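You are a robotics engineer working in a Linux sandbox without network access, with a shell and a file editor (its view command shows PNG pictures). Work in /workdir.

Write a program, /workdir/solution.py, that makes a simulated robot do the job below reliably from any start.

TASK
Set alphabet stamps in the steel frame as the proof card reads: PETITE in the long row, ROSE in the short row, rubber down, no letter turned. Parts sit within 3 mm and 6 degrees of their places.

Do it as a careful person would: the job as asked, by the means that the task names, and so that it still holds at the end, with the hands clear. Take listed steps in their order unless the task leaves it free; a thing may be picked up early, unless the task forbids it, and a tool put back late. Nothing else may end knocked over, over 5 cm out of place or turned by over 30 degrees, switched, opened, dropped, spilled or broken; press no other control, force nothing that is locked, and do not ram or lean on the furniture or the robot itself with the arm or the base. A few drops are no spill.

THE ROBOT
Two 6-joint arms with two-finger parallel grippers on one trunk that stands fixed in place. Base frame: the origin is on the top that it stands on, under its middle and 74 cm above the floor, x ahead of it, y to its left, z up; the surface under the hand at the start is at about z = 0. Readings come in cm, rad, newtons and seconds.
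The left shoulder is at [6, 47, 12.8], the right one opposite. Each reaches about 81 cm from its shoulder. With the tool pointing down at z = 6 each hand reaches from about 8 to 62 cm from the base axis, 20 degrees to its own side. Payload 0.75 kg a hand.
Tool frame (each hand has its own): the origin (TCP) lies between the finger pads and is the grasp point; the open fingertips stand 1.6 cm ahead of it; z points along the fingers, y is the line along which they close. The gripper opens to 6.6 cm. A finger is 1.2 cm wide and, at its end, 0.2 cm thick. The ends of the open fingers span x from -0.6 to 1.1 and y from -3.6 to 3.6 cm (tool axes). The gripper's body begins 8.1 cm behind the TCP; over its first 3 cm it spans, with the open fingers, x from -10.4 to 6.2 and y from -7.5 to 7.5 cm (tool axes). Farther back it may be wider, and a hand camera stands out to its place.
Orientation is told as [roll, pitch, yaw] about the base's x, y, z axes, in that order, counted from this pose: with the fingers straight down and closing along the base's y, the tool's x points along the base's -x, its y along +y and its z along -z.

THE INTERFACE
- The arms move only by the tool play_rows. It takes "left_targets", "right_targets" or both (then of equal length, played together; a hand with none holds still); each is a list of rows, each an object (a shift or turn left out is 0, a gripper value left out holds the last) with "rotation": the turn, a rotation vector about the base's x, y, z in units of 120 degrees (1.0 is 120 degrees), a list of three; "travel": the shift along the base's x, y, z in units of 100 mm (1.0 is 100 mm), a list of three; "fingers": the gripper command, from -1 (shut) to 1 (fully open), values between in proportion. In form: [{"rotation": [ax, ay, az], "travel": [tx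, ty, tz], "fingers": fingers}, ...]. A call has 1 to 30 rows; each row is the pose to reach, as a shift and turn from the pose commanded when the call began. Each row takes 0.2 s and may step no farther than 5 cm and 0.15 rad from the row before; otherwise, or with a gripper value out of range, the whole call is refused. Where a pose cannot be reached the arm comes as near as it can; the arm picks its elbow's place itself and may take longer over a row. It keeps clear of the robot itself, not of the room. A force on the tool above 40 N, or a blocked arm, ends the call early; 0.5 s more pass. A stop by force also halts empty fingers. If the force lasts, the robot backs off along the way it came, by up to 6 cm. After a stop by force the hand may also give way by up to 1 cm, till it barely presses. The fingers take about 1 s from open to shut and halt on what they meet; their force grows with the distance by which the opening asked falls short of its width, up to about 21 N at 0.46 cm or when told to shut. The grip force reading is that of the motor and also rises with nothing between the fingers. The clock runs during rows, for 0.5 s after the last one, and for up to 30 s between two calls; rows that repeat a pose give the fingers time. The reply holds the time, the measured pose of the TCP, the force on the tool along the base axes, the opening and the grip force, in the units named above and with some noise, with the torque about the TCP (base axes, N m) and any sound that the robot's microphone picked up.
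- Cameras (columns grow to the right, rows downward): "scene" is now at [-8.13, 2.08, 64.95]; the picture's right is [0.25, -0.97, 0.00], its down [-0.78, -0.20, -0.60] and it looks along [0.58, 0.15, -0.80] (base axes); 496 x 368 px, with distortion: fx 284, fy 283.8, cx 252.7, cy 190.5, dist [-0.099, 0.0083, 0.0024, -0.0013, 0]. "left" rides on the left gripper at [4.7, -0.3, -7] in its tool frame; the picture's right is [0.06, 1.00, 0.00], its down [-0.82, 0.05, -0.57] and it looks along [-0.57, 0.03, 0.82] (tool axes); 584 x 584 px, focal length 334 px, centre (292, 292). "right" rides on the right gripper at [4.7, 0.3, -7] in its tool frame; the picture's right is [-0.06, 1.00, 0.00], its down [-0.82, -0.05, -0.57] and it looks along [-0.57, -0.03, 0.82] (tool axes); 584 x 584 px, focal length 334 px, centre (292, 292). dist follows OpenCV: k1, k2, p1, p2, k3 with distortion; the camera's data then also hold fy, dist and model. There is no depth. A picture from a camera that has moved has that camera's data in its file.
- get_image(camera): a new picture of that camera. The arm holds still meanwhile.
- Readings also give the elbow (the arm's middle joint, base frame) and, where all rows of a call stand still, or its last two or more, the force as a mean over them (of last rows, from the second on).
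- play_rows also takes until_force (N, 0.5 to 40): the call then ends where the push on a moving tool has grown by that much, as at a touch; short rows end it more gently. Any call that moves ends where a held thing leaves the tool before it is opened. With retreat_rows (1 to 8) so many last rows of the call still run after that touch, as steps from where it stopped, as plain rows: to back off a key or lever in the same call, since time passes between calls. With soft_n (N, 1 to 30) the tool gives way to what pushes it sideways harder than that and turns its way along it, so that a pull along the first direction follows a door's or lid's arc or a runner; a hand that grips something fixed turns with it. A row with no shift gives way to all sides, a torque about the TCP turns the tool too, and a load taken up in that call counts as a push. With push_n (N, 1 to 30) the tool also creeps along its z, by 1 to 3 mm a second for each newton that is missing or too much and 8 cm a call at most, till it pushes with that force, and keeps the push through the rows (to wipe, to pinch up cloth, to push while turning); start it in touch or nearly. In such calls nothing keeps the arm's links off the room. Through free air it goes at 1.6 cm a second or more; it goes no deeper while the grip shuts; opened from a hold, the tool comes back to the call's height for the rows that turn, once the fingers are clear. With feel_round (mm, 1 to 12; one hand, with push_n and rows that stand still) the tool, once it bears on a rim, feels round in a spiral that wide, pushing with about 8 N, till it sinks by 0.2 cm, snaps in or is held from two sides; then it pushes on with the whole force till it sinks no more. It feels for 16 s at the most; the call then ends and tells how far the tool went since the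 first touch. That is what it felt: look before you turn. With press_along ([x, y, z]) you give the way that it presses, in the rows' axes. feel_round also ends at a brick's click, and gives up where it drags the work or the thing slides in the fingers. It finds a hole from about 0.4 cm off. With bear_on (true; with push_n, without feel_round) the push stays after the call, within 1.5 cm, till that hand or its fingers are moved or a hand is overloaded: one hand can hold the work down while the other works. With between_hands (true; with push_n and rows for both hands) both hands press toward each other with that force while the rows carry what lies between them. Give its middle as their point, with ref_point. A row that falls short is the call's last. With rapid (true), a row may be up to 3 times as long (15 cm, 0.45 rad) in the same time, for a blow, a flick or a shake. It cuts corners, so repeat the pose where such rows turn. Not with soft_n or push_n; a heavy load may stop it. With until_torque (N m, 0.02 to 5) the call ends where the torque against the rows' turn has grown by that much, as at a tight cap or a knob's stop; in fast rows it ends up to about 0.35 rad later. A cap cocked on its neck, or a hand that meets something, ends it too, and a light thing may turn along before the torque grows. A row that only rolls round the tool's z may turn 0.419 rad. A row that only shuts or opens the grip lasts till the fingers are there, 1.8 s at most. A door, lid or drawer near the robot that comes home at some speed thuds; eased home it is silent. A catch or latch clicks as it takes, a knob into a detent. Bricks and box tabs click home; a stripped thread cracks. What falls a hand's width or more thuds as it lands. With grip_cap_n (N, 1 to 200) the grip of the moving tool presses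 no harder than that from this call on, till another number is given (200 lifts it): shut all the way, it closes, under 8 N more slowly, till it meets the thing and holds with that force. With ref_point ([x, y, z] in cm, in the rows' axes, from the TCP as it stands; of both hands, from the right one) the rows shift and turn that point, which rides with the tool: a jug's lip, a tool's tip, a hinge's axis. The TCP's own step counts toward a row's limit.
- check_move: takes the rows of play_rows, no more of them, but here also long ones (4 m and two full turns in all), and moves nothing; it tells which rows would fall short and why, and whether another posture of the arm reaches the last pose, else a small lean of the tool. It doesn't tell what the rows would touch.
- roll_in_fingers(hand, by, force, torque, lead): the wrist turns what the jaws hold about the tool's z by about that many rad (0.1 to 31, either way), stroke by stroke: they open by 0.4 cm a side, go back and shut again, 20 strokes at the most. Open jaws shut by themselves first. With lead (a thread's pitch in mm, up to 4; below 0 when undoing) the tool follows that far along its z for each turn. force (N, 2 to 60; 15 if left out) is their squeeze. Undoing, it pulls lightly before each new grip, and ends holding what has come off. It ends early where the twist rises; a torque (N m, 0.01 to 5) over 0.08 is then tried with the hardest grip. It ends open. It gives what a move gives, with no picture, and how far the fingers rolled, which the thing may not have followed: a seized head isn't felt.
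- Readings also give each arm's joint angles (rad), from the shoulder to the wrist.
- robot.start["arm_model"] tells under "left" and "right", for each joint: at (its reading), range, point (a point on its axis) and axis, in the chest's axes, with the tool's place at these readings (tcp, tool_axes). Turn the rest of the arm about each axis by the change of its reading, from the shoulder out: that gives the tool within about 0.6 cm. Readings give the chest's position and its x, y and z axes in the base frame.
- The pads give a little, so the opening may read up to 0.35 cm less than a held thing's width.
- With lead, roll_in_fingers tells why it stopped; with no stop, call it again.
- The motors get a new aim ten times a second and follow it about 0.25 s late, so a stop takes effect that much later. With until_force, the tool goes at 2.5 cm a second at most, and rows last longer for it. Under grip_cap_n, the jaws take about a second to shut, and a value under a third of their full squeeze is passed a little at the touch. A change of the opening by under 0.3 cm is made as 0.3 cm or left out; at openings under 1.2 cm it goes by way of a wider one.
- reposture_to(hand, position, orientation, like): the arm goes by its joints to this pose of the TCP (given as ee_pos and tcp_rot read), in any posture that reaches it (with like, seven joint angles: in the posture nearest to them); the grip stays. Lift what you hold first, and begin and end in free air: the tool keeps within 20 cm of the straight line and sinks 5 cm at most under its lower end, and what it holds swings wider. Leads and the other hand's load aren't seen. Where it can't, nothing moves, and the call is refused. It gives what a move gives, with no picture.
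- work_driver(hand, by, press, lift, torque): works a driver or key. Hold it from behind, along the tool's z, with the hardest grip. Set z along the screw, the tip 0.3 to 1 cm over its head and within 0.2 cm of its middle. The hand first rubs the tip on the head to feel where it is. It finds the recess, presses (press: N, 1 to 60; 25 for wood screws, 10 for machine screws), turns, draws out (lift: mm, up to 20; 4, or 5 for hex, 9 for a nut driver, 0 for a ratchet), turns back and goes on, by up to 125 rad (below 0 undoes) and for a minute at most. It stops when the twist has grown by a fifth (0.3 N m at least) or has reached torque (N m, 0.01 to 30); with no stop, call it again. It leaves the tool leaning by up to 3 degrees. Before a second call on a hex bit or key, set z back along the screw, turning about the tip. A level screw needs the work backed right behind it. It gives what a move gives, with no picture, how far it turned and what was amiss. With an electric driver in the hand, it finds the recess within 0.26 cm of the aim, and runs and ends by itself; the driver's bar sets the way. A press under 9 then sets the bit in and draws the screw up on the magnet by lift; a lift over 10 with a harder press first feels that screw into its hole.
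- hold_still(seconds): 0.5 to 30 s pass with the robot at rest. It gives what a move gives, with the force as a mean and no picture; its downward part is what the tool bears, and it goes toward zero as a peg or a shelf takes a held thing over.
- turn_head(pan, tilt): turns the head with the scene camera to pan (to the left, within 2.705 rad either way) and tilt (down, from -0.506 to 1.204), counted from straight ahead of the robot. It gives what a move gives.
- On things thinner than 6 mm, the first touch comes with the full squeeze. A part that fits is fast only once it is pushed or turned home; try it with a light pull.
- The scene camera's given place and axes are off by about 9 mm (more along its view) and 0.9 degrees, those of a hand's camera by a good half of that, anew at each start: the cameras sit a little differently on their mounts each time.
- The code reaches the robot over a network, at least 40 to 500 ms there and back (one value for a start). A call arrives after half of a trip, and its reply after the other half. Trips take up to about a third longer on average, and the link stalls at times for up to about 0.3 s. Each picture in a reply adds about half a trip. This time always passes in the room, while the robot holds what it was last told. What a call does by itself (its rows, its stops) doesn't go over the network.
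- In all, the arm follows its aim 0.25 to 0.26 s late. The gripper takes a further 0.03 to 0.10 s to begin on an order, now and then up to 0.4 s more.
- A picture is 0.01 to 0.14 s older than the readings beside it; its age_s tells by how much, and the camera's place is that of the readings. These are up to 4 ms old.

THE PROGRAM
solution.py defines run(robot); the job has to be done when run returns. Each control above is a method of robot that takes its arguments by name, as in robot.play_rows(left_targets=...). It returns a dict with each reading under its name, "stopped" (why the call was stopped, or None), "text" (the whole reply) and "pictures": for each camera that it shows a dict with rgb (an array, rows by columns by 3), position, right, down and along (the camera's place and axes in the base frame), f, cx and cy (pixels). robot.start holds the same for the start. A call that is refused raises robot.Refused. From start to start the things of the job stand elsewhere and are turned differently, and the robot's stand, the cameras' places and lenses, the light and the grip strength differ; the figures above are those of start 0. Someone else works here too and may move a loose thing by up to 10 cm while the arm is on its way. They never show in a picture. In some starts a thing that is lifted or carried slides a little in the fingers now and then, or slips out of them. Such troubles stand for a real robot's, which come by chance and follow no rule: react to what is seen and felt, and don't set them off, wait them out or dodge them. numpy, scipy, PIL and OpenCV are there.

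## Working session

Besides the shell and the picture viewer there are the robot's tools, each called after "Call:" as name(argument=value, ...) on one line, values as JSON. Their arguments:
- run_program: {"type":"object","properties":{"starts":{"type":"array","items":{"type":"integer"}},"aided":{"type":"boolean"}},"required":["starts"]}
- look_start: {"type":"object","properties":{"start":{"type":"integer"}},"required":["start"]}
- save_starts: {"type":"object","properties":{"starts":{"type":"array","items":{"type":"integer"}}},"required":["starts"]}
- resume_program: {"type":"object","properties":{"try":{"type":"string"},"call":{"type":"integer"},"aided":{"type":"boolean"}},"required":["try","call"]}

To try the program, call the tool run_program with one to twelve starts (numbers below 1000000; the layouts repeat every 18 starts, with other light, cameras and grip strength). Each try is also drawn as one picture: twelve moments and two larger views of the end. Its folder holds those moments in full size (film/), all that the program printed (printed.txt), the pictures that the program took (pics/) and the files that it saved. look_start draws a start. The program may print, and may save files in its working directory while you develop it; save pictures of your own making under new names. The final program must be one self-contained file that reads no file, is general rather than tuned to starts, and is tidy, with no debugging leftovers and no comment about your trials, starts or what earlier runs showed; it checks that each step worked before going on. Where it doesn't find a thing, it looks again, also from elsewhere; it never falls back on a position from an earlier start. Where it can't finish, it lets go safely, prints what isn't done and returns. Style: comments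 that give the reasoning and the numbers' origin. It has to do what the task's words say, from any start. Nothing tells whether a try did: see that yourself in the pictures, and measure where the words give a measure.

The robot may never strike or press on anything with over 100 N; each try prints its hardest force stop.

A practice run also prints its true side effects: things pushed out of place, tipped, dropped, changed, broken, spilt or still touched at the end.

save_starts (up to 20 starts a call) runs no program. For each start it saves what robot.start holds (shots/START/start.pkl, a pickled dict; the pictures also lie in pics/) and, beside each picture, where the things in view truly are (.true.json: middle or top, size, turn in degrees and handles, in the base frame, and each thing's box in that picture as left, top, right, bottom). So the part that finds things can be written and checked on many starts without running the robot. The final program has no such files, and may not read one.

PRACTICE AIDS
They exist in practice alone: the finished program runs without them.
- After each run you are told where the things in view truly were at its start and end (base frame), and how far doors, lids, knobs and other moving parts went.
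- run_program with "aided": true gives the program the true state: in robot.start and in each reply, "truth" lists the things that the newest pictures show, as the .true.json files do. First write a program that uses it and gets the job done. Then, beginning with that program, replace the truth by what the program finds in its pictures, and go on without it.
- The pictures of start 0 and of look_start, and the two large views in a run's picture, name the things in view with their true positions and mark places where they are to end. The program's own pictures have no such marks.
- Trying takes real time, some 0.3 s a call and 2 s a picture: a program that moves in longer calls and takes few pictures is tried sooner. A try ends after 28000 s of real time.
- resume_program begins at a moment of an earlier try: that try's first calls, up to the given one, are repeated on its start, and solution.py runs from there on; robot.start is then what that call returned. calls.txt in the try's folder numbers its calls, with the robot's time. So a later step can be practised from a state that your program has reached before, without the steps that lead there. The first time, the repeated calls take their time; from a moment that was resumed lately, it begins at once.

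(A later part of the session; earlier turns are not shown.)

```bash
cd /workdir && cat src/95_job.py
```

```text
# ---------------------------------------------------------------------------------------------
# Handling the stamps
# ---------------------------------------------------------------------------------------------

def squared(grip):
    """How shutting fingers leave a stamp: midway between them, two sides flat against the pads."""
    sides = np.r_[grip[:3, :2].T, -grip[:3, :2].T]
    side = sides[np.argmax(sides[:, 1])]
    grip = nudged(grip, np.r_[unit(np.cross(side, [0, 1, 0])) * np.arccos(min(1.0, side[1])), 0, 0, 0], PINCH)
    return shift(y=-grip[1, 3]) @ grip


class Typesetter(Surveyor):
    """Does the job step by step, choosing each step from what was last seen."""

    def __init__(self, robot):
        super().__init__(robot)
        self.held = None  # the stamp in the hand
        self.deliveries = 0  # how often it has been tried with this grip
        self.lost_at = None  # where a stamp went missing
        self.barred = []
        self.working_at = None  # the arm and tool pose of the present step
        self.attempts = dict.fromkeys(POCKETS, 0)
        self.searches = 0
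        self.last_trouble = "a stamp is not to be found or not to be reached"

    @property
    def holder(self):
        return next(arm for arm in self.arms if arm.grip is not None)

    def planner(self, stamp, pocket):
        return Planner(self.arms, self.bench, stamp, pocket, self.barred)

    def approach(self, arm, tool, gap):
        """Go to where the camera overlooks the work that is to be done at this pose.
        Returns whether the robot allows both; if not, the pose is not planned again."""
        self.make_way(arm)
        if (arm.allows(self.route(arm, tool), gap)
                and self.travel(arm, self.vantages(arm, tool), None if self.held else FULL_GAP)):
            self.working_at = arm, tool
            return True
        self.barred.append((arm, tool))
        return False

    def lose(self, stamp, place):
        if stamp in self.bench.stamps:
            self.bench.stamps.remove(stamp)
        self.held, self.lost_at = None, place[:3, 3]
        for arm in self.arms:
            arm.grip = None
        raise Trouble(f"the {stamp.letter} has gone missing")

    def pick(self, stamp, hold):
        arm, bench, grasp, planned = hold.arm, self.bench, inverse(hold.grip), stamp.pose
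        fingers = gripper_points(hold.gap)

        def look_before_reaching():
            view = arm.look()
            if stamp not in bench.update(view):
                self.lose(stamp, planned)
            stamp.weigh(view, stamp.pose)
            if (stamp.pocket or apart(stamp.pose, planned) > 0.8 or angle_between(stamp.pose, planned) > 0.15
                    or bench.obstacles([stamp]).room(stamp.pose @ grasp, fingers) < -0.1):
                raise Trouble("the planned grasp no longer fits")

        look_before_reaching()
        hover = carry(planned, STAMP_CORNERS)[:, 2].max() - carry(planned @ grasp, fingers)[:, 2].min() + 1.0
        arm.set_gap(hold.gap)
        arm.follow(self.route(arm, shift(z=hover) @ stamp.pose @ grasp))
        look_before_reaching()
        for _ in range(3):
            arm.move(stamp.pose @ grasp, 1.5)
            view = arm.look()
            fit = stamp.refit(view, [0.01, 0.01, 0.04, 0.25, 0.25, 0.3], bench.boxes([stamp]))
            if fit.share < 0.5:
                self.lose(stamp, planned)
            stamp.pose = fit.pose
            stamp.weigh(view, fit.pose)
            miss = step_between(hold.grip, inverse(arm.tool) @ stamp.pose)
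            if np.all(np.abs(miss) < (0.03, 0.05, 0.03, 0.2, 0.15, 0.2)):
                break
        arm.set_gap(0.0)
        if not 1.8 < arm.gap < 2.5:  # a stamp reads 2.1, as the pads give
            arm.set_gap(hold.gap)
            self.barred.append(self.working_at)
            raise Trouble("the fingers did not get the stamp")
        bench.stamps.remove(stamp)
        self.deliveries = 0
        self.held, arm.grip = stamp, squared(inverse(arm.tool) @ stamp.pose)

    def study_grip(self, arm):
        """Find out how the stamp sits in the fingers.  Returns the view past it."""
        stamp, view = self.held, arm.look()
        if arm.gap < 1.5:
            self.lose(stamp, arm.tool)
        close = view.relative_to(arm.tool)
        fit = stamp.refit(close, [0.02, 0.08, 0.01, 0.25, 0.1, 0.25], guess=arm.grip)
        if fit.share < 0.75:  # it may have slid along the pads and swung between them
            guesses = [nudged(arm.grip, [0, swing, 0, x, 0, z], PINCH) for swing, x, z in
                       product(np.arange(-1.6, 1.61, 0.2), (-0.5, 0, 0.5), (0, 0.5, 1.0, 1.5))]
            fits = [fit_edges(close, guess, stamp_edges(close, guess, stamp.letter), [0.01, 0.15, 0.01, 0.3, 0.02, 0.3],
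                              reaches=(10, 6, 3)) for guess in guesses]
            fit = max([fit] + fits, key=lambda other: other.share)
        if fit.share < 0.5:
            raise Trouble("the stamp in the fingers cannot be made out")
        arm.grip = fit.pose
        letter, turn, score = read_letter(close, arm.grip)
        if face_detail(close, arm.grip) > 15 and score > 0.85:
            stamp.letter, arm.grip = letter, arm.grip @ turn_z(turn % np.pi if letter in REVERSIBLE else turn)
        stamp.weigh(close, arm.grip)
        if stamp.right_way < 0:
            stamp.right_way, arm.grip = -stamp.right_way, arm.grip @ turn_z(np.pi)
        stamp.pose = arm.tool @ arm.grip
        view.hide(carry(stamp.pose, STAMP_CORNERS))
        return view

    def turn_to_light(self, arm):
        """While it is doubtful which way round a held I or O is, look at it under other light."""
        start = arm.raised(arm.tool, 14)
        joints = arm.joints_for(start)
        for spin in np.array([0.5, 1, 1.5, 1.75, 1.25, 0.75, 0.25]) * np.pi:
            if self.held.letter not in REVERSIBLE or self.held.right_way > 12 or abs(arm.grip[1, 1]) < 0.9 or arm.grip[2, 2] > -0.8:
                return
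            goal = arm.tool_at(np.r_[joints[:5], np.clip(wrapped(joints[5] + spin), -2.8, 2.8)])
            if self.bench.obstacles().room(goal, moving_points(arm)) > 1 and self.travel(arm, [goal]):
                self.study_grip(arm)

    def check_grip(self, arm):
        """Near other stamps the held one's far edges cannot be told from theirs, so only its
        lettered end is watched, and any slip sends the hand back up.  Returns the view past it."""
        view = arm.look()
        close = view.relative_to(arm.tool)
        edges = face_edges(self.held.letter) if face_detail(close, arm.grip) > 15 else stamp_edges(close, arm.grip)
        fit = fit_edges(close, arm.grip, edges, [0.01, 0.03, 0.01, 0.1, 0.03, 0.1], PINCH)
        pixels = [close.project(carry(grip, edges.points)) for grip in (arm.grip, fit.pose)]
        if arm.gap < 1.5 or fit.share < 0.5 or np.linalg.norm(pixels[1] - pixels[0], axis=1).mean() > 2:
            raise Trouble("the stamp has moved in the fingers")  # two pixels are 0.6 mm there
        view.hide(carry(arm.tool @ arm.grip, STAMP_CORNERS))
        return view

    def release(self, arm, place):
        """Let go, rise, and look at the stamp where it was left."""
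        stamp, tool = self.held, arm.tool
        arm.set_gap(GRASP_GAP)
        self.held, arm.grip, stamp.pose, stamp.detail = None, None, place, 0
        self.bench.stamps.append(stamp)
        arm.move(shift(z=LIFT) @ tool, 2.0)
        self.travel(arm, self.vantages(arm, tool), FULL_GAP)
        if stamp not in self.bench.update(arm.look()):
            self.lose(stamp, place)

    def set_down(self, arm, place):
        arm.follow(self.route(arm, shift(z=1.0) @ place @ inverse(arm.grip)))
        self.check_grip(arm)
        arm.move(shift(z=-0.1) @ place @ inverse(arm.grip), 0.4)
        self.release(arm, place)

    def put_aside(self, arm):
        """Free the hand of a stamp that cannot be delivered: lower it onto a free spot as it hangs."""
        obstacles, corners = self.bench.obstacles(), carry(TOOL_DOWN @ arm.grip, STAMP_CORNERS)
        height = max(-corners[:, 2].min(), PINCH[2] + 0.3)
        spots = product(free_spots(self.bench, self.held, arm.tool), np.arange(8) * np.pi / 4)
        hovers = (spot.pose @ turn_z(yaw) @ shift(z=height + 2) @ TOOL_DOWN for spot, yaw in spots)
        if not self.travel(arm, (tool for tool in hovers if arm.reaches(tool, 0.1)
                                 and obstacles.room(shift(z=-2) @ tool, gripper_points(GRASP_GAP)) > 0)):
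            raise Trouble("there is no room to set the stamp down")
        arm.move(shift(z=-2) @ arm.tool, 0.4)
        self.release(arm, arm.tool @ arm.grip)

    def insert(self, arm, place):
        """Lower the stamp in steps.  The arm is soft (1 N a mm), so a stamp that lands on the rim
        only stays behind; it is then lifted and tried again, later a little to each side."""
        bench = self.bench
        in_frame = inverse(bench.frame) @ place

        def tool_for(x, y, height):
            return shift(*-arm.drift) @ bench.frame @ in_frame @ shift(x, y, height) @ inverse(arm.grip)

        def foot():
            view = self.check_grip(arm)
            fit = fit_edges(view, bench.frame, frame_edges(view, bench.frame), [0.003] * 3 + [0.04] * 3,
                            place[:3, 3], bench.boxes())
            if fit.share < 0.3:  # the hand's shadow can take half of the edges
                raise Trouble("the frame is not under the hand")
            bench.move_frame(fit.pose)
            return carry(inverse(bench.frame @ in_frame) @ arm.tool @ arm.grip, [0, 0, -STAMP_HALF[2]]) + [0, 0, STAMP_HALF[2]]

        def goes_in(x, y):
            arm.move(tool_for(x, y, 2.0), 0.6)  # the rim is 1.6 above the pocket's floor
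            miss = foot() - (x, y, 2.0)
            arm.drift += 0.5 * bench.frame[:3, :3] @ in_frame[:3, :3] @ np.clip(miss, -0.2, 0.2)
            if np.abs(miss[:2]).max() > 0.12:
                return False
            for height in (1.0, 0.4):
                arm.move(tool_for(x, y, height), 0.6)
                if foot()[2] > height + 0.35:
                    return False
            return True

        arm.follow(self.route(arm, tool_for(0, 0, 3.4)))
        for x, y in ((0, 0), (0, 0), (0.1, 0), (-0.1, 0), (0, 0.1), (0, -0.1)):
            foot()
            if goes_in(x, y):
                arm.move(tool_for(x, y, -0.05), 0.6)
                self.release(arm, bench.frame @ in_frame)
                return
            arm.move(tool_for(0, 0, 3.2), 1.0)
        self.barred.append(self.working_at)
        raise Trouble("the stamp does not go in")

    def deliver(self, arm):
        """Take the held stamp to its pocket, or to the next stop on its way there."""
        bench, stamp = self.bench, self.held
        if arm.tool[2, 3] < 9:
            arm.move(shift(z=LIFT) @ arm.tool, 2.5)
        self.study_grip(arm)
        self.turn_to_light(arm)
        move, pocket = None, POCKETS[0]
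        for candidate in bench.open_pockets():
            if not move and stamp.letter in (None, candidate.letter) and bench.is_free(seat(bench.frame, candidate), stamp):
                pocket = candidate
                move = self.planner(stamp, pocket).from_hand(Hold(arm, arm.grip))
        # Another grasp gives a better look at a letter that is still in doubt.
        doubt = stamp.letter is None or (stamp.letter in REVERSIBLE and stamp.right_way < 10 and self.attempts[pocket] < 3)
        if not move or (move.final and doubt):
            move = self.planner(stamp, pocket).anywhere(Hold(arm, arm.grip))
        if not move:
            raise Trouble("there is no room to set the stamp down")
        place = move.pose
        if not self.approach(arm, place @ inverse(arm.grip), GRASP_GAP):
            raise Trouble("the arm may not go there")
        view = self.study_grip(arm)
        if move.final:
            in_frame = inverse(bench.frame) @ place
            self.sight_frame(view, place[:3, 3])
            place = bench.frame @ in_frame
        bench.update(view)
        if (not bench.is_free(place, stamp) or (move.final and pocket not in bench.open_pockets())
                or angle_between(arm.grip, move.hold.grip) > 0.1
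                or self.planner(stamp, pocket).room(place @ inverse(arm.grip), move.final) < -0.1):
            raise Trouble("the planned place no longer fits")
        (self.insert if move.final else self.set_down)(arm, place)

    def fetch(self):
        """Pick up a stamp for the first pocket that one can be brought to.  False if there is none."""
        bench = self.bench
        # A stamp takes up to three grasps; after that the other pockets have their turn.
        for pocket in sorted(bench.open_pockets(), key=lambda pocket: self.attempts[pocket] // 4):
            # Where the letter is not to be seen, a stamp that hides its own is the best bet.
            letter = pocket.letter if any(stamp.letter == pocket.letter for stamp in bench.loose_stamps()) else None
            stamps = [stamp for stamp in bench.loose_stamps()
                      if stamp.letter == letter and bench.is_free(seat(bench.frame, pocket), stamp)]
            while stamps:
                moves = {stamp: self.planner(stamp, pocket).from_table(stamp.pose) for stamp in stamps}
                stamps = sorted(filter(moves.get, stamps), key=lambda stamp: moves[stamp].cost)
                for stamp in stamps[:1]:
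                    hold = moves[stamp].hold
                    if self.approach(hold.arm, stamp.pose @ inverse(hold.grip), hold.gap):
                        self.attempts[pocket] += 1
                        self.pick(stamp, hold)
                        return True
        return False

    def search_near(self, point):
        """A stamp is moved by 10 cm at most, and a dropped one seldom tumbles farther."""
        places = grid(spaced((-12, 12), 3), spaced((-12, 12), 3), STAMP_HALF[2]).reshape(-1, 3)
        places = places[np.linalg.norm(places[:, :2], axis=1) < 13] + [*point[:2], 0]
        self.look_round(places, 0.0)

    def search_table(self):
        self.searches += 1
        self.barred.clear()
        self.overview()
        self.look_round(self.table_places(), (0.0, 1.6, -1.6)[self.searches % 3])

    def proofread(self):
        """Whether fresh pictures show every pocket properly filled."""
        bench, seated = self.bench, set()
        middle = carry(bench.frame, [0, 0, 2 * STAMP_HALF[2]])
        for spin, arm in product((0.0, 1.6), self.nearest_arms(middle)):
            picture = self.look_down(arm, middle, 20, spin, 0.3)
            if picture:
                view = arm.view(picture, arm.gap)
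                self.sight_frame(view, middle)
                seated.update(bench.seated_stamps(view))
                bench.update(view)
            if len(seated) == len(POCKETS):
                return True
        for stamp in set(bench.stamps) - seated:
            stamp.pocket = None
        return False

    def recover(self):
        """Get a halted arm going again, and do not plan the pose at which it was halted."""
        if self.working_at and self.working_at[0].aim is None:
            self.barred.append(self.working_at)
        self.working_at = None
        for arm in self.arms:
            if arm.aim is None:
                arm.take_aim(4)

    def step(self):
        """Do what is most pressing.  Returns whether the job is done."""
        bench = self.bench
        self.recover()
        unread = [stamp for stamp in bench.stamps if stamp.letter is None and stamp.lying and stamp.inspections < 2]
        if not bench.stamps:
            self.overview()
            self.calibrate()
        elif self.held:
            self.deliveries += 1
            (self.deliver if self.deliveries <= 5 else self.put_aside)(self.holder)
        elif self.lost_at is not None:
            point, self.lost_at = self.lost_at, None
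            self.search_near(point)
        elif not bench.open_pockets():
            return self.proofread()
        elif unread:
            self.inspect(unread[0])
        elif not self.fetch():
            self.search_table()
        return False

    def withdraw(self):
        """Put down what is held and get both hands clear.  Returns True when that is done."""
        self.recover()
        if self.held:
            self.put_aside(self.holder)
        self.make_way(None)
        return True

    def attempt(self, action):
        try:
            return action()
        except (Trouble, self.robot.Refused) as trouble:
            self.last_trouble = trouble
            return False


def run(robot):
    job, done = Typesetter(robot), False
    for _ in range(120):  # ten stamps take about 30 steps
        done = job.attempt(job.step)
        if done or job.searches > 3:
            break
    clear = any(job.attempt(job.withdraw) for _ in range(4))
    if done:
        print("PETITE and ROSE are set.")
    else:
        missing = job.bench.open_pockets()
        rows = ["".join("_" if pocket in missing else pocket.letter for pocket in POCKETS if pocket.y == y)
                for _, y in ROWS]
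        print(f"Not done: the rows read {' and '.join(rows)}.  Last trouble: {job.last_trouble}.")
    if not clear:
        print("The arms could not be parked.")
```

```bash
cd /workdir && cat src/10_head.py src/20_things.py src/30_poses.py src/40_edges.py
```

```text
"""Set the alphabet stamps in the steel frame: PETITE in the long row, ROSE in the short one.

1. The scene camera finds the frame, the proof card, the craft board and the free table.
2. Each hand camera looks at the frame and sweeps its side of the table.  That reads the
   letters and also calibrates the arm, whose readings are several degrees off.
3. Stamp by stamp, a grasp is planned that keeps the gripper clear of everything else.  A stamp
   that lies on its side, is hemmed in, or is out of reach of the arm that serves its pocket is
   first set down on a free spot and grasped anew.
4. The hand camera sees the held stamp and the frame in one picture and guides it in.
5. Every step is checked by eye, and the whole setting is read once more at the end.

Lengths are in cm and angles in rad.  Poses are 4 x 4 matrices in the base frame.
"""

from collections import namedtuple
from copy import copy
from functools import lru_cache
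from heapq import heappop, heappush
from itertools import product

import cv2
import numpy as np

# ---------------------------------------------------------------------------------------------
# The things of the job.  Their sizes are measured from hand-camera pictures.
# ---------------------------------------------------------------------------------------------

# Stamp axes: origin in the middle, z toward the lettered end, x and y to the letter's right and top.
STAMP_HALF = np.array([1.1, 1.1, 2.3])
RUBBER_THICKNESS = 0.3
STAMP_CORNERS = np.array(list(product((-1, 1), repeat=3))) * STAMP_HALF

# Frame axes: origin under the plate's middle, x along the reading direction, y from the label
# toward the long row.  A stamp whose letter is not turned has the axes of the frame.
ROWS = (("PETITE", 3.5), ("ROSE", -2.3))  # the word and the y of its row
PITCH = 2.6
POCKET_HALF = 1.12
RIM_HALF = (1.72, 1.62)  # from an end pocket's middle to the outside of the wall
PLATE_HALF = (9.96, 6.37)
LABEL = (-5.015, 5.015, -5.925, -4.5)  # x from, x to, y from, y to
FLOOR_Z, LEDGE_Z, RIM_Z = 0.8, 2.3, 2.4  # the pocket's mouth is a ledge just below the rim

Pocket = namedtuple("Pocket", "letter x y")
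POCKETS = [Pocket(letter, (k - (len(word) - 1) / 2) * PITCH, y)
           for word, y in ROWS for k, letter in enumerate(word)]

BOARD_HALF = np.array([37.0, 14.5])
BOARD_Z = 0.6

# The proof card leans back on a low stand.  Its axes lie like the frame's.
CARD_CORNERS = np.array([[-11, -3.33, 0.96], [11, -3.33, 0.96], [11, 2.79, 12.45], [-11, 2.79, 12.45]])

# Half a turn leaves these letters as they are, except that they are printed a little high.
REVERSIBLE = ("I", "O")
PRINT_OFFSET = 0.012

# Outlines of the letters on the stamps' tops, in 0.1 mm; "/" begins a hole.  B, C, F, L and Q
# are not needed, but have to be told from their look-alikes.
GLYPHS = {
    "B": "-65,71 -67,68 -65,64 -51,62 -49,60 -48,56 -48,-55 -51,-59 -65,-61 -66,-64 -66,-67 "
         "-60,-69 20,-68 39,-64 51,-58 57,-53 63,-44 66,-32 65,-20 59,-8 51,-1 36,3 33,6 34,9 "
         "47,17 53,28 55,42 52,52 49,58 43,63 35,66 15,70 / -15,0 11,0 23,-5 29,-11 32,-25 "
         "31,-41 29,-47 22,-55 9,-58 -13,-57 -15,-56 -17,-50 -17,-7 / -14,60 8,59 14,57 19,51 "
         "22,42 21,27 18,18 13,13 4,10 -10,10 -16,13 -17,55",
    "C": "-42,53 -53,41 -58,30 -61,18 -62,6 -61,-15 -59,-24 -52,-38 -46,-46 -38,-53 -25,-60 "
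         "-1,-65 11,-65 35,-62 53,-57 54,-53 55,-28 53,-25 48,-25 46,-27 43,-47 33,-52 21,-55 "
         "5,-55 -10,-50 -20,-43 -27,-30 -32,-5 -31,15 -28,28 -23,42 -14,51 -7,55 7,58 19,58 "
         "30,55 41,50 43,46 45,32 50,31 53,34 51,60 21,67 -4,67 -20,64 -33,59",
    "E": "-66,70 -67,67 -65,64 -54,63 -49,59 -49,-56 -51,-59 -65,-61 -67,-64 -67,-67 -61,-68 "
         "56,-67 58,-63 59,-33 56,-30 51,-31 47,-51 42,-57 -14,-58 -18,-55 -18,-6 -17,-3 17,-2 "
         "21,-5 24,-18 29,-19 32,-15 32,15 30,23 26,24 23,23 21,10 18,8 -13,8 -17,10 -17,59 "
         "-14,61 36,59 39,57 42,38 48,36 51,38 50,69 47,71",
    "F": "-65,76 -67,72 -66,69 -50,66 -46,62 -47,-62 -49,-65 -64,-68 -65,-73 -60,-76 12,-75 "
         "14,-70 12,-68 -9,-65 -12,-62 -12,-14 -11,-11 -7,-10 24,-10 27,-14 29,-29 32,-31 37,-30 "
         "39,-27 39,19 37,21 29,19 27,5 24,2 -6,1 -10,2 -12,5 -12,61 -10,64 -7,65 44,63 47,61 "
         "49,38 52,36 56,35 60,39 59,75 56,77",
    "I": "-35,77 -37,75 -35,69 -21,67 -18,63 -18,-56 -19,-62 -36,-66 -37,-71 -33,-73 33,-73 "
         "35,-70 34,-66 19,-63 16,-60 16,49 17,66 33,69 35,71 35,75 29,77",
    "L": "-66,72 -68,69 -66,65 -52,63 -49,59 -49,-55 -53,-59 -66,-61 -68,-63 -67,-66 57,-67 "
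         "59,-63 62,-30 59,-25 55,-25 52,-27 45,-53 43,-55 -14,-57 -17,-54 -17,61 -12,64 2,65 "
         "5,67 4,71 1,72",
    "O": "-29,58 -40,53 -49,45 -59,28 -62,1 -60,-18 -55,-33 -49,-41 -38,-51 -17,-59 -2,-60 "
         "16,-59 36,-51 50,-37 55,-28 59,-14 60,0 59,17 53,37 47,45 39,52 19,60 -7,62 / -7,55 "
         "8,54 16,51 23,45 29,35 33,13 33,-12 29,-32 25,-41 18,-47 12,-51 3,-53 -6,-53 -14,-51 "
         "-25,-43 -33,-26 -35,-13 -35,11 -31,36 -22,49",
    "P": "-64,77 -67,74 -66,70 -50,67 -47,64 -47,10 -47,-60 -51,-65 -63,-67 -65,-69 -64,-72 "
         "-60,-75 10,-75 13,-71 11,-67 -7,-65 -12,-61 -13,-19 -8,-15 18,-15 35,-11 45,-7 52,0 "
         "61,14 63,25 63,38 59,55 46,67 34,72 9,77 / -7,66 6,65 19,61 25,52 28,42 28,25 25,9 "
         "18,1 3,-4 -8,-4 -11,-3 -13,0 -13,59 -11,64",
    "Q": "-45,63 -53,54 -59,43 -62,27 -63,17 -60,-8 -56,-19 -49,-30 -41,-37 -30,-42 -2,-48 "
         "14,-65 25,-72 32,-75 45,-75 60,-72 62,-69 61,-65 52,-64 44,-61 36,-54 29,-45 30,-41 "
         "42,-34 49,-27 55,-16 58,-6 60,7 60,25 57,40 51,54 42,63 34,68 19,74 11,75 -19,75 "
         "-33,71 / -8,67 3,68 13,65 23,57 29,46 32,24 31,-5 27,-22 21,-31 16,-35 1,-40 -14,-37 "
         "-25,-28 -31,-18 -34,-3 -34,27 -30,48 -22,61",
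    "R": "-67,64 -66,59 -55,57 -51,50 -52,-47 -55,-53 -66,-55 -66,-60 -64,-61 -11,-61 -8,-59 "
         "-10,-55 -21,-52 -24,-47 -23,-10 -21,-7 -8,-7 -3,-12 26,-56 29,-60 67,-60 68,-58 67,-55 "
         "57,-53 51,-48 23,-9 24,-4 38,6 45,18 47,28 46,37 43,47 38,52 23,61 3,65 -65,65 / "
         "-20,56 4,55 12,51 17,45 19,31 18,20 15,11 9,5 -4,2 -18,2 -23,4 -23,51",
    "S": "40,73 7,77 -16,76 -32,71 -44,60 -49,51 -51,34 -49,21 -43,11 -33,1 -25,-3 8,-15 20,-21 "
         "27,-29 29,-39 25,-52 17,-60 6,-63 -16,-63 -29,-58 -37,-52 -39,-47 -42,-30 -44,-27 "
         "-49,-27 -52,-32 -52,-63 -49,-68 -16,-74 11,-74 23,-71 32,-66 44,-56 50,-42 51,-30 "
         "51,-16 46,-5 38,5 25,13 -17,29 -25,36 -28,46 -25,56 -19,63 -4,67 9,66 25,61 29,55 "
         "32,40 36,38 40,38 42,42 42,70",
    "T": "-66,71 -68,67 -68,36 -66,33 -61,33 -59,36 -57,55 -55,59 -19,61 -17,59 -16,-55 -20,-59 "
         "-38,-61 -39,-66 -35,-68 34,-68 37,-67 37,-64 35,-61 19,-59 15,-55 15,57 19,61 54,59 "
         "56,55 58,36 60,33 65,33 67,38 66,70 63,71",
}


# ---------------------------------------------------------------------------------------------
# Poses and boxes
# ---------------------------------------------------------------------------------------------

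def pose_of(rotation=None, position=(0, 0, 0)):
    pose = np.eye(4)
    if rotation is not None:
        pose[:3, :3] = rotation
    pose[:3, 3] = position
    return pose


def shift(x=0.0, y=0.0, z=0.0):
    return pose_of(position=(x, y, z))


def turn_x(angle):
    c, s = np.cos(angle), np.sin(angle)
    return np.array([[1, 0, 0, 0], [0, c, -s, 0], [0, s, c, 0], [0, 0, 0, 1.0]])


def turn_y(angle):
    c, s = np.cos(angle), np.sin(angle)
    return np.array([[c, 0, s, 0], [0, 1, 0, 0], [-s, 0, c, 0], [0, 0, 0, 1.0]])


def turn_z(angle):
    c, s = np.cos(angle), np.sin(angle)
    return np.array([[c, -s, 0, 0], [s, c, 0, 0], [0, 0, 1, 0], [0, 0, 0, 1.0]])


def rotation_of(vector):
    return cv2.Rodrigues(np.array(vector, float))[0]


def vector_of(rotation):
    """Rotation vector; worked out directly for small turns, which OpenCV rounds to zero."""
    if np.trace(rotation[:3, :3]) > 2.9999:
        return (rotation - rotation.T)[[2, 0, 1], [1, 2, 0]] / 2
    return cv2.Rodrigues(np.ascontiguousarray(rotation[:3, :3]))[0].ravel()


def inverse(pose):
    return pose_of(pose[:3, :3].T, -pose[:3, 3] @ pose[:3, :3])


def carry(pose, points):
    return np.asarray(points) @ pose[:3, :3].T + pose[:3, 3]


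def nudged(pose, step, pivot=None):
    """The pose turned about the pivot by step[:3], then shifted by step[3:] (base axes)."""
    pivot = pose[:3, 3] if pivot is None else pivot
    rotation = rotation_of(step[:3])
    return pose_of(rotation, pivot - rotation @ pivot + step[3:]) @ pose


def step_between(start, end):
    """The step for which nudged(start, step) is end."""
    return np.r_[vector_of(end[:3, :3] @ start[:3, :3].T), end[:3, 3] - start[:3, 3]]


def apart(a, b):
    return np.linalg.norm(a[:2, 3] - b[:2, 3])


def distance_between(a, b):
    return np.linalg.norm(a[:3, 3] - b[:3, 3])


def angle_between(a, b):
    return np.linalg.norm(step_between(a, b)[:3])


def yaw_of(pose):
    return np.arctan2(pose[1, 0], pose[0, 0])


def wrapped(angle):
    return (angle + np.pi) % (2 * np.pi) - np.pi


def unit(vectors):
    return vectors / (np.linalg.norm(vectors, axis=-1, keepdims=True) + 1e-12)


def spaced(span, step):
    return np.linspace(*span, int(np.ceil((span[1] - span[0]) / step)) + 1)


def grid(xs, ys, z=0.0):
    """Points of a level plane, indexed [y, x]."""
    x, y = np.meshgrid(xs, ys)
    return np.stack([x, y, np.full(x.shape, z)], -1)


Box = namedtuple("Box", "pose half")


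def frame_boxes(frame):
    boxes = [Box(frame @ shift(z=FLOOR_Z / 2), np.array([*PLATE_HALF, FLOOR_Z / 2]))]
    for word, y in ROWS:
        half = np.array([(len(word) - 1) / 2 * PITCH + RIM_HALF[0], RIM_HALF[1], RIM_Z / 2])
        boxes.append(Box(frame @ shift(0, y, RIM_Z / 2), half))
    return boxes


def card_boxes(card):
    rise = CARD_CORNERS[2] - CARD_CORNERS[1]
    sheet = card @ shift(*CARD_CORNERS.mean(0)) @ turn_x(np.arctan2(rise[2], rise[1]))
    return [Box(sheet @ shift(z=-0.2), np.array([11.0, np.linalg.norm(rise) / 2, 0.3])),
            Box(card @ shift(z=0.8), np.array([9.0, 3.9, 0.8]))]


def seat(frame, pocket):
    """The pose of a stamp that is properly set in this pocket."""
    return frame @ shift(pocket.x, pocket.y, FLOOR_Z + STAMP_HALF[2])


# ---------------------------------------------------------------------------------------------
# Pictures, and fitting a model's edges to them
# ---------------------------------------------------------------------------------------------

def camera_pose(picture):
    u, _, v = np.linalg.svd(np.stack([picture[axis] for axis in ("right", "down", "along")], 1))
    return pose_of(u @ v, picture["position"])


def lookup(image, pixels, interpolation=cv2.INTER_LINEAR):
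    """Values of an image at an array of (column, row) positions."""
    shape = pixels.shape[:-1]
    table = pixels.astype(np.float32).reshape(shape[0], -1, 2)
    values = cv2.remap(image, table, None, interpolation, borderMode=cv2.BORDER_REPLICATE)
    return values.reshape(shape + image.shape[2:])


class View:
    """A pinhole picture with the best known pose of its camera."""

    def __init__(self, rgb, focal, centre, pose):
        smooth = cv2.GaussianBlur(rgb.astype(np.float32), (0, 0), 0.7)  # calms the grain
        red, green, blue = cv2.split(smooth)
        greyness = -1.5 * (cv2.absdiff(green, red) + cv2.absdiff(green, blue))
        self.image = cv2.merge([red, green, blue, greyness])
        self.focal = focal
        self.centre = np.array(centre) - 0.5  # array indices count from the first pixel's middle
        self.pose = pose
        self.blind = np.ones(rgb.shape[:2], np.uint8)  # the border, and later the fingers
        self.blind[4:-4, 4:-4] = 0

    def relative_to(self, pose):
        view = copy(self)
        view.pose = inverse(pose) @ self.pose
        return view

    def local(self, points):
        return (points - self.pose[:3, 3]) @ self.pose[:3, :3]

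    def project(self, points):
        local = self.local(points)
        return local[..., :2] / np.maximum(local[..., 2:], 0.05) * self.focal + self.centre

    def cast(self, pixels, z):
        """Where the rays through these pixels meet the level plane at height z."""
        flat = (np.asarray(pixels) - self.centre) / self.focal
        rays = np.concatenate([flat, np.ones_like(flat[..., :1])], -1) @ self.pose[:3, :3].T
        return self.pose[:3, 3] + rays * (z - self.pose[2, 3]) / np.minimum(rays[..., 2:], -1e-3)

    def colours(self, points):
        return lookup(self.image, self.project(points))[..., :3]

    def hide(self, corners):
        """Leave out what lies behind the convex body with these corners."""
        hull = cv2.convexHull(np.rint(self.project(corners)).astype(np.int32))
        cv2.fillConvexPoly(self.blind, hull, 1)
        cv2.polylines(self.blind, [hull], True, 1, 7)

    def sees(self, points, boxes=()):
        """Which points are in the picture and hidden by neither the fingers nor the boxes."""
        seen = lookup(self.blind, self.project(points), cv2.INTER_NEAREST) == 0
        seen &= self.local(points)[..., 2] > 2
        for box in boxes:
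            back = inverse(box.pose)
            eye = carry(back, self.pose[:3, 3])
            rays = carry(back, points) - eye + 1e-9
            low, high = (-box.half - eye) / rays, (box.half - eye) / rays
            enter, leave = np.minimum(low, high).max(-1), np.maximum(low, high).min(-1)
            seen &= (enter > leave) | (enter > 0.98) | (leave < 0)  # 0.98: not its own surface
        return seen


# What an edge looks like: any change of colour, or brighter or greyer on its left as seen.
ANY, BRIGHTER, GREYER = range(3)
EDGE_CONTRAST = 7  # grey levels over two pixels; well above the smoothed grain

Edges = namedtuple("Edges", "points tangents kinds")
Fit = namedtuple("Fit", "pose share count information")


def line_edges(corners, spacing, kind, closed=False):
    """Points along a chain of straight edges."""
    corners = np.array(corners, float)
    if closed:
        corners = np.vstack([corners, corners[:1]])
    parts = []
    for start, end in zip(corners[:-1], corners[1:]):
        count = int(round(np.linalg.norm(end - start) / spacing))
        along = (np.arange(count)[:, None] + 0.5) / max(count, 1)
        parts.append(Edges(start + along * (end - start), np.tile(unit(end - start), (count, 1)),
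                           np.full(count, kind)))
    return joined(parts)


def joined(parts):
    return Edges(*(np.concatenate(field) for field in zip(*parts)))


def chosen(edges, mask):
    return Edges(*(field[mask] for field in edges))


def rectangle(x0, x1, y0, y1, z):
    return [(x0, y0, z), (x1, y0, z), (x1, y1, z), (x0, y1, z)]


def outline(half_x, half_y, z, spacing):
    return line_edges(rectangle(-half_x, half_x, -half_y, half_y, z), spacing, ANY, True).points


def best_placement(view, features, patches, places, yaws):
    """The level pose at which a model best matches an image of features, and the match.  The model
    is a list of (points, the features they should have).  The grid given is refined three times."""
    points = np.concatenate([patch.reshape(-1, 3) for patch, _ in patches])
    weights = np.concatenate([np.tile(look * 3 / patch.size, patch.size // 3) for patch, look in patches])
    steps = np.array([places[0, 1, 0] - places[0, 0, 0]] * 2 + [yaws[1] - yaws[0]])
    for blur in (2.0, 1.2, 0.8, 0.8):
        image = cv2.GaussianBlur(features, (0, 0), blur)
        places = places.reshape(-1, 1, 3)
        scores = np.array([lookup(image, view.project(places + carry(turn_z(yaw), points)))
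                           .reshape(len(places), -1) @ weights for yaw in yaws])
        turn, place = np.unravel_index(np.argmax(scores), scores.shape)
        (x, y, z), yaw = places[place, 0], yaws[turn]
        xs, ys, yaws = np.array([[x], [y], [yaw]]) + np.outer(steps, np.linspace(-1.5, 1.5, 9))
        places, steps = grid(xs, ys, z), 0.4 * steps
    return shift(x, y, z) @ turn_z(yaw), scores.max()


def edge_responses(view, pose, edges, pivot, reach):
    """Contrast across each edge point, in half-pixel steps out to `reach` pixels on both sides,
    and how many pixels the point moves that way for a step of the pose."""
    points = carry(pose, edges.points)
    pixels = view.project(points)
    along = unit(view.project(points + 0.02 * edges.tangents @ pose[:3, :3].T) - pixels)
    across = np.stack([along[:, 1], -along[:, 0]], 1)
    probes = pixels[:, None] + np.arange(-reach - 1, reach + 1.01, 0.5)[:, None] * across[:, None]
    profile = sum(lookup(view.image, probes + k * along[:, None]) for k in (-1.5, 0, 1.5)) / 3
    change = profile[:, 4:] - profile[:, :-4]
    contrast = np.choose(edges.kinds[:, None], [np.linalg.norm(change[..., :3], axis=2) * 0.8,
                                                change[..., :3].mean(2), change[..., 3]])
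    local = view.local(points)
    pull = np.c_[across, -(across * local[:, :2]).sum(1) / local[:, 2]] * view.focal / local[:, 2:]
    pull = pull @ view.pose[:3, :3].T
    return contrast, np.c_[np.cross(points - pivot, pull), pull]


def search_edges(view, pose, edges, spread, pivot, seed=0):
    """Coarse alignment.  Poses are drawn around the guess, and the draw narrows around those
    that put the most edge points on contrast, so that single false edges cannot trap it."""
    random = np.random.default_rng(seed)
    for scale in (1.0, 0.35):
        visible = chosen(edges, view.sees(carry(pose, edges.points)))
        if len(visible.points) < 12:
            break
        visible = chosen(visible, slice(None, None, 1 + len(visible.points) // 200))
        sigma = scale * np.array(spread)
        slopes = edge_responses(view, pose, visible, pivot, 1)[1]
        reach = int(np.clip(2.5 * np.median(np.linalg.norm(slopes * sigma, axis=1)), 5, 50))
        contrast = edge_responses(view, pose, visible, pivot, reach)[0]
        contrast = np.clip(contrast / (3.5 * EDGE_CONTRAST), 0, 1).astype(np.float32)
        mean, covariance = np.zeros(6), np.diag(sigma ** 2)
        for k in range(7):
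            smooth = cv2.GaussianBlur(contrast, (0, 1), max(1.5, reach / 4 * 0.72 ** k))
            steps = random.multivariate_normal(mean, covariance, 1500 if k == 0 else 600)
            columns = np.clip(2 * (steps @ slopes.T + reach) + 0.5, 0, 4 * reach).astype(int)
            best = steps[np.argsort(-smooth[np.arange(len(smooth)), columns].sum(1))[:20]]
            mean, covariance = best.mean(0), 1.5 * np.cov(best.T)
        pose = nudged(pose, mean, pivot)
    return pose


def fit_edges(view, guess, edges, spread, pivot=None, boxes=(), start=None, reaches=(5, 3.5, 2.5)):
    """Least-squares pose from the nearest edges.  `spread` is how far the guess may be off (turns
    about the pivot, then shifts); `share` tells how much of the visible model was confirmed."""
    pivot = guess[:3, 3] if pivot is None else pivot
    pose = guess if start is None else start
    edges = chosen(edges, view.sees(carry(pose, edges.points), boxes))
    if len(edges.points) < 12:
        return Fit(guess, 0.0, 0, np.zeros((6, 6)))
    prior = np.diag(np.array(spread, float) ** -2)
    rows = np.arange(len(edges.points))
    for reach in reaches:
        contrast, slopes = edge_responses(view, pose, edges, pivot, reach)
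        offsets = np.arange(-reach + 0.5, reach - 0.49, 0.5)
        middle = contrast[:, 1:-1]
        peaks = middle * ((middle >= contrast[:, 2:]) & (middle > contrast[:, :-2]))
        best = np.argmax(peaks * np.exp(-(offsets / reach) ** 2), 1)
        before, at, after = (contrast[rows, best + k] for k in range(3))
        found = offsets[best] + 0.25 * (before - after) / np.minimum(before - 2 * at + after, -1e-3)
        usable = peaks[rows, best] > EDGE_CONTRAST
        moved = pose @ inverse(guess)
        drift = np.r_[vector_of(moved), carry(moved, pivot) - pivot]
        step = np.zeros(6)
        for width in (0.5, 0.3, 0.2, 0.2):  # outliers are weighted down ever harder
            # The factor 4 stands for half a pixel of error in each edge point.
            weights = 4 * usable / (1 + ((found - slopes @ step) / (width * reach)) ** 2)
            information = slopes.T @ (slopes * weights[:, None])
            step = np.linalg.solve(information + prior, slopes.T @ (weights * found) - prior @ drift)
        pose = nudged(pose, step, pivot)
    confirmed = usable & (np.abs(found - slopes @ step) < 1.2)
    return Fit(pose, confirmed.mean(), int(confirmed.sum()), information)


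def locate(view, guess, edges, spread, pivot=None, boxes=(), good=0.8, tries=3):
    """Fit from the guess; while that is not convincing, search more widely."""
    pivot = guess[:3, 3] if pivot is None else pivot
    best = fit_edges(view, guess, edges, spread, pivot, boxes)
    for seed in range(tries):
        if best.share >= good:
            break
        unhidden = chosen(edges, view.sees(carry(guess, edges.points), boxes)) if boxes else edges
        if len(unhidden.points) < 12:
            break
        start = search_edges(view, guess, unhidden, spread, pivot, seed)
        best = max(best, fit_edges(view, guess, edges, spread, pivot, boxes, start),
                   key=lambda fit: fit.share)
    return best


@lru_cache(None)
def frame_markings():
    """The label and the steel rims, which are brighter than what lies around them."""
    parts = [line_edges(rectangle(*LABEL, FLOOR_Z), 0.45, BRIGHTER, True)]
    for word, y in ROWS:
        x = (len(word) - 1) / 2 * PITCH + RIM_HALF[0]
        outside = rectangle(-x, x, y - RIM_HALF[1], y + RIM_HALF[1], RIM_Z)
        parts.append(line_edges(outside, 0.4, BRIGHTER, True))
    for _, x, y in POCKETS:
        mouth = rectangle(x - POCKET_HALF, x + POCKET_HALF, y - POCKET_HALF, y + POCKET_HALF, LEDGE_Z)
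        parts.append(line_edges(mouth[::-1], 0.55, BRIGHTER, True))
    return joined(parts)


def frame_edges(view, frame):
    x, y = PLATE_HALF
    plate = line_edges(rectangle(-x, x, -y, y, FLOOR_Z - 0.04), 0.6, GREYER, True)
    # On sides that face the camera the grey ends at the plate's foot, not at its top.
    eye = carry(inverse(frame), view.pose[:3, 3])
    plate.points[np.cross(plate.tangents, eye - plate.points)[:, 2] < 0, 2] = 0.03
    return joined([plate, frame_markings()])


@lru_cache(None)
def glyph_outlines(letter):
    return [np.array([point.split(",") for point in loop.split()], float) / 100
            for loop in GLYPHS[letter].split("/")]


@lru_cache(None)
def block_edges(facing, letter):
    """Edges of a stamp's wooden block.  `facing` tells for each axis which face (-1, 0 for
    none, or 1) is turned to the camera."""
    low, high = -STAMP_HALF + [0, 0, RUBBER_THICKNESS], STAMP_HALF
    parts = []
    for axis, signs in product(range(3), product((-1, 1), repeat=2)):
        others = [k for k in range(3) if k != axis]
        if any(facing[k] == sign for k, sign in zip(others, signs)):
            ends = np.array([low + 0.15, high - 0.15])
            for k, sign in zip(others, signs):
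                ends[:, k] = high[k] - 0.01 if sign > 0 else low[k] + 0.01  # edges are eased
            parts.append(line_edges(ends, 0.25 if axis == 2 else 0.17, ANY))
    if letter and facing[2] > 0:
        for loop in glyph_outlines(letter):
            parts.append(line_edges(np.c_[loop, np.full(len(loop), high[2])][::-1], 0.25, BRIGHTER, True))
    return joined(parts)


def stamp_edges(view, pose, letter=None):
    eye = carry(inverse(pose), view.pose[:3, 3])
    return block_edges(tuple((np.sign(eye) * (np.abs(eye) > STAMP_HALF)).astype(int)), letter)


def face_edges(letter):
    return block_edges((0, 0, 1), letter)
```

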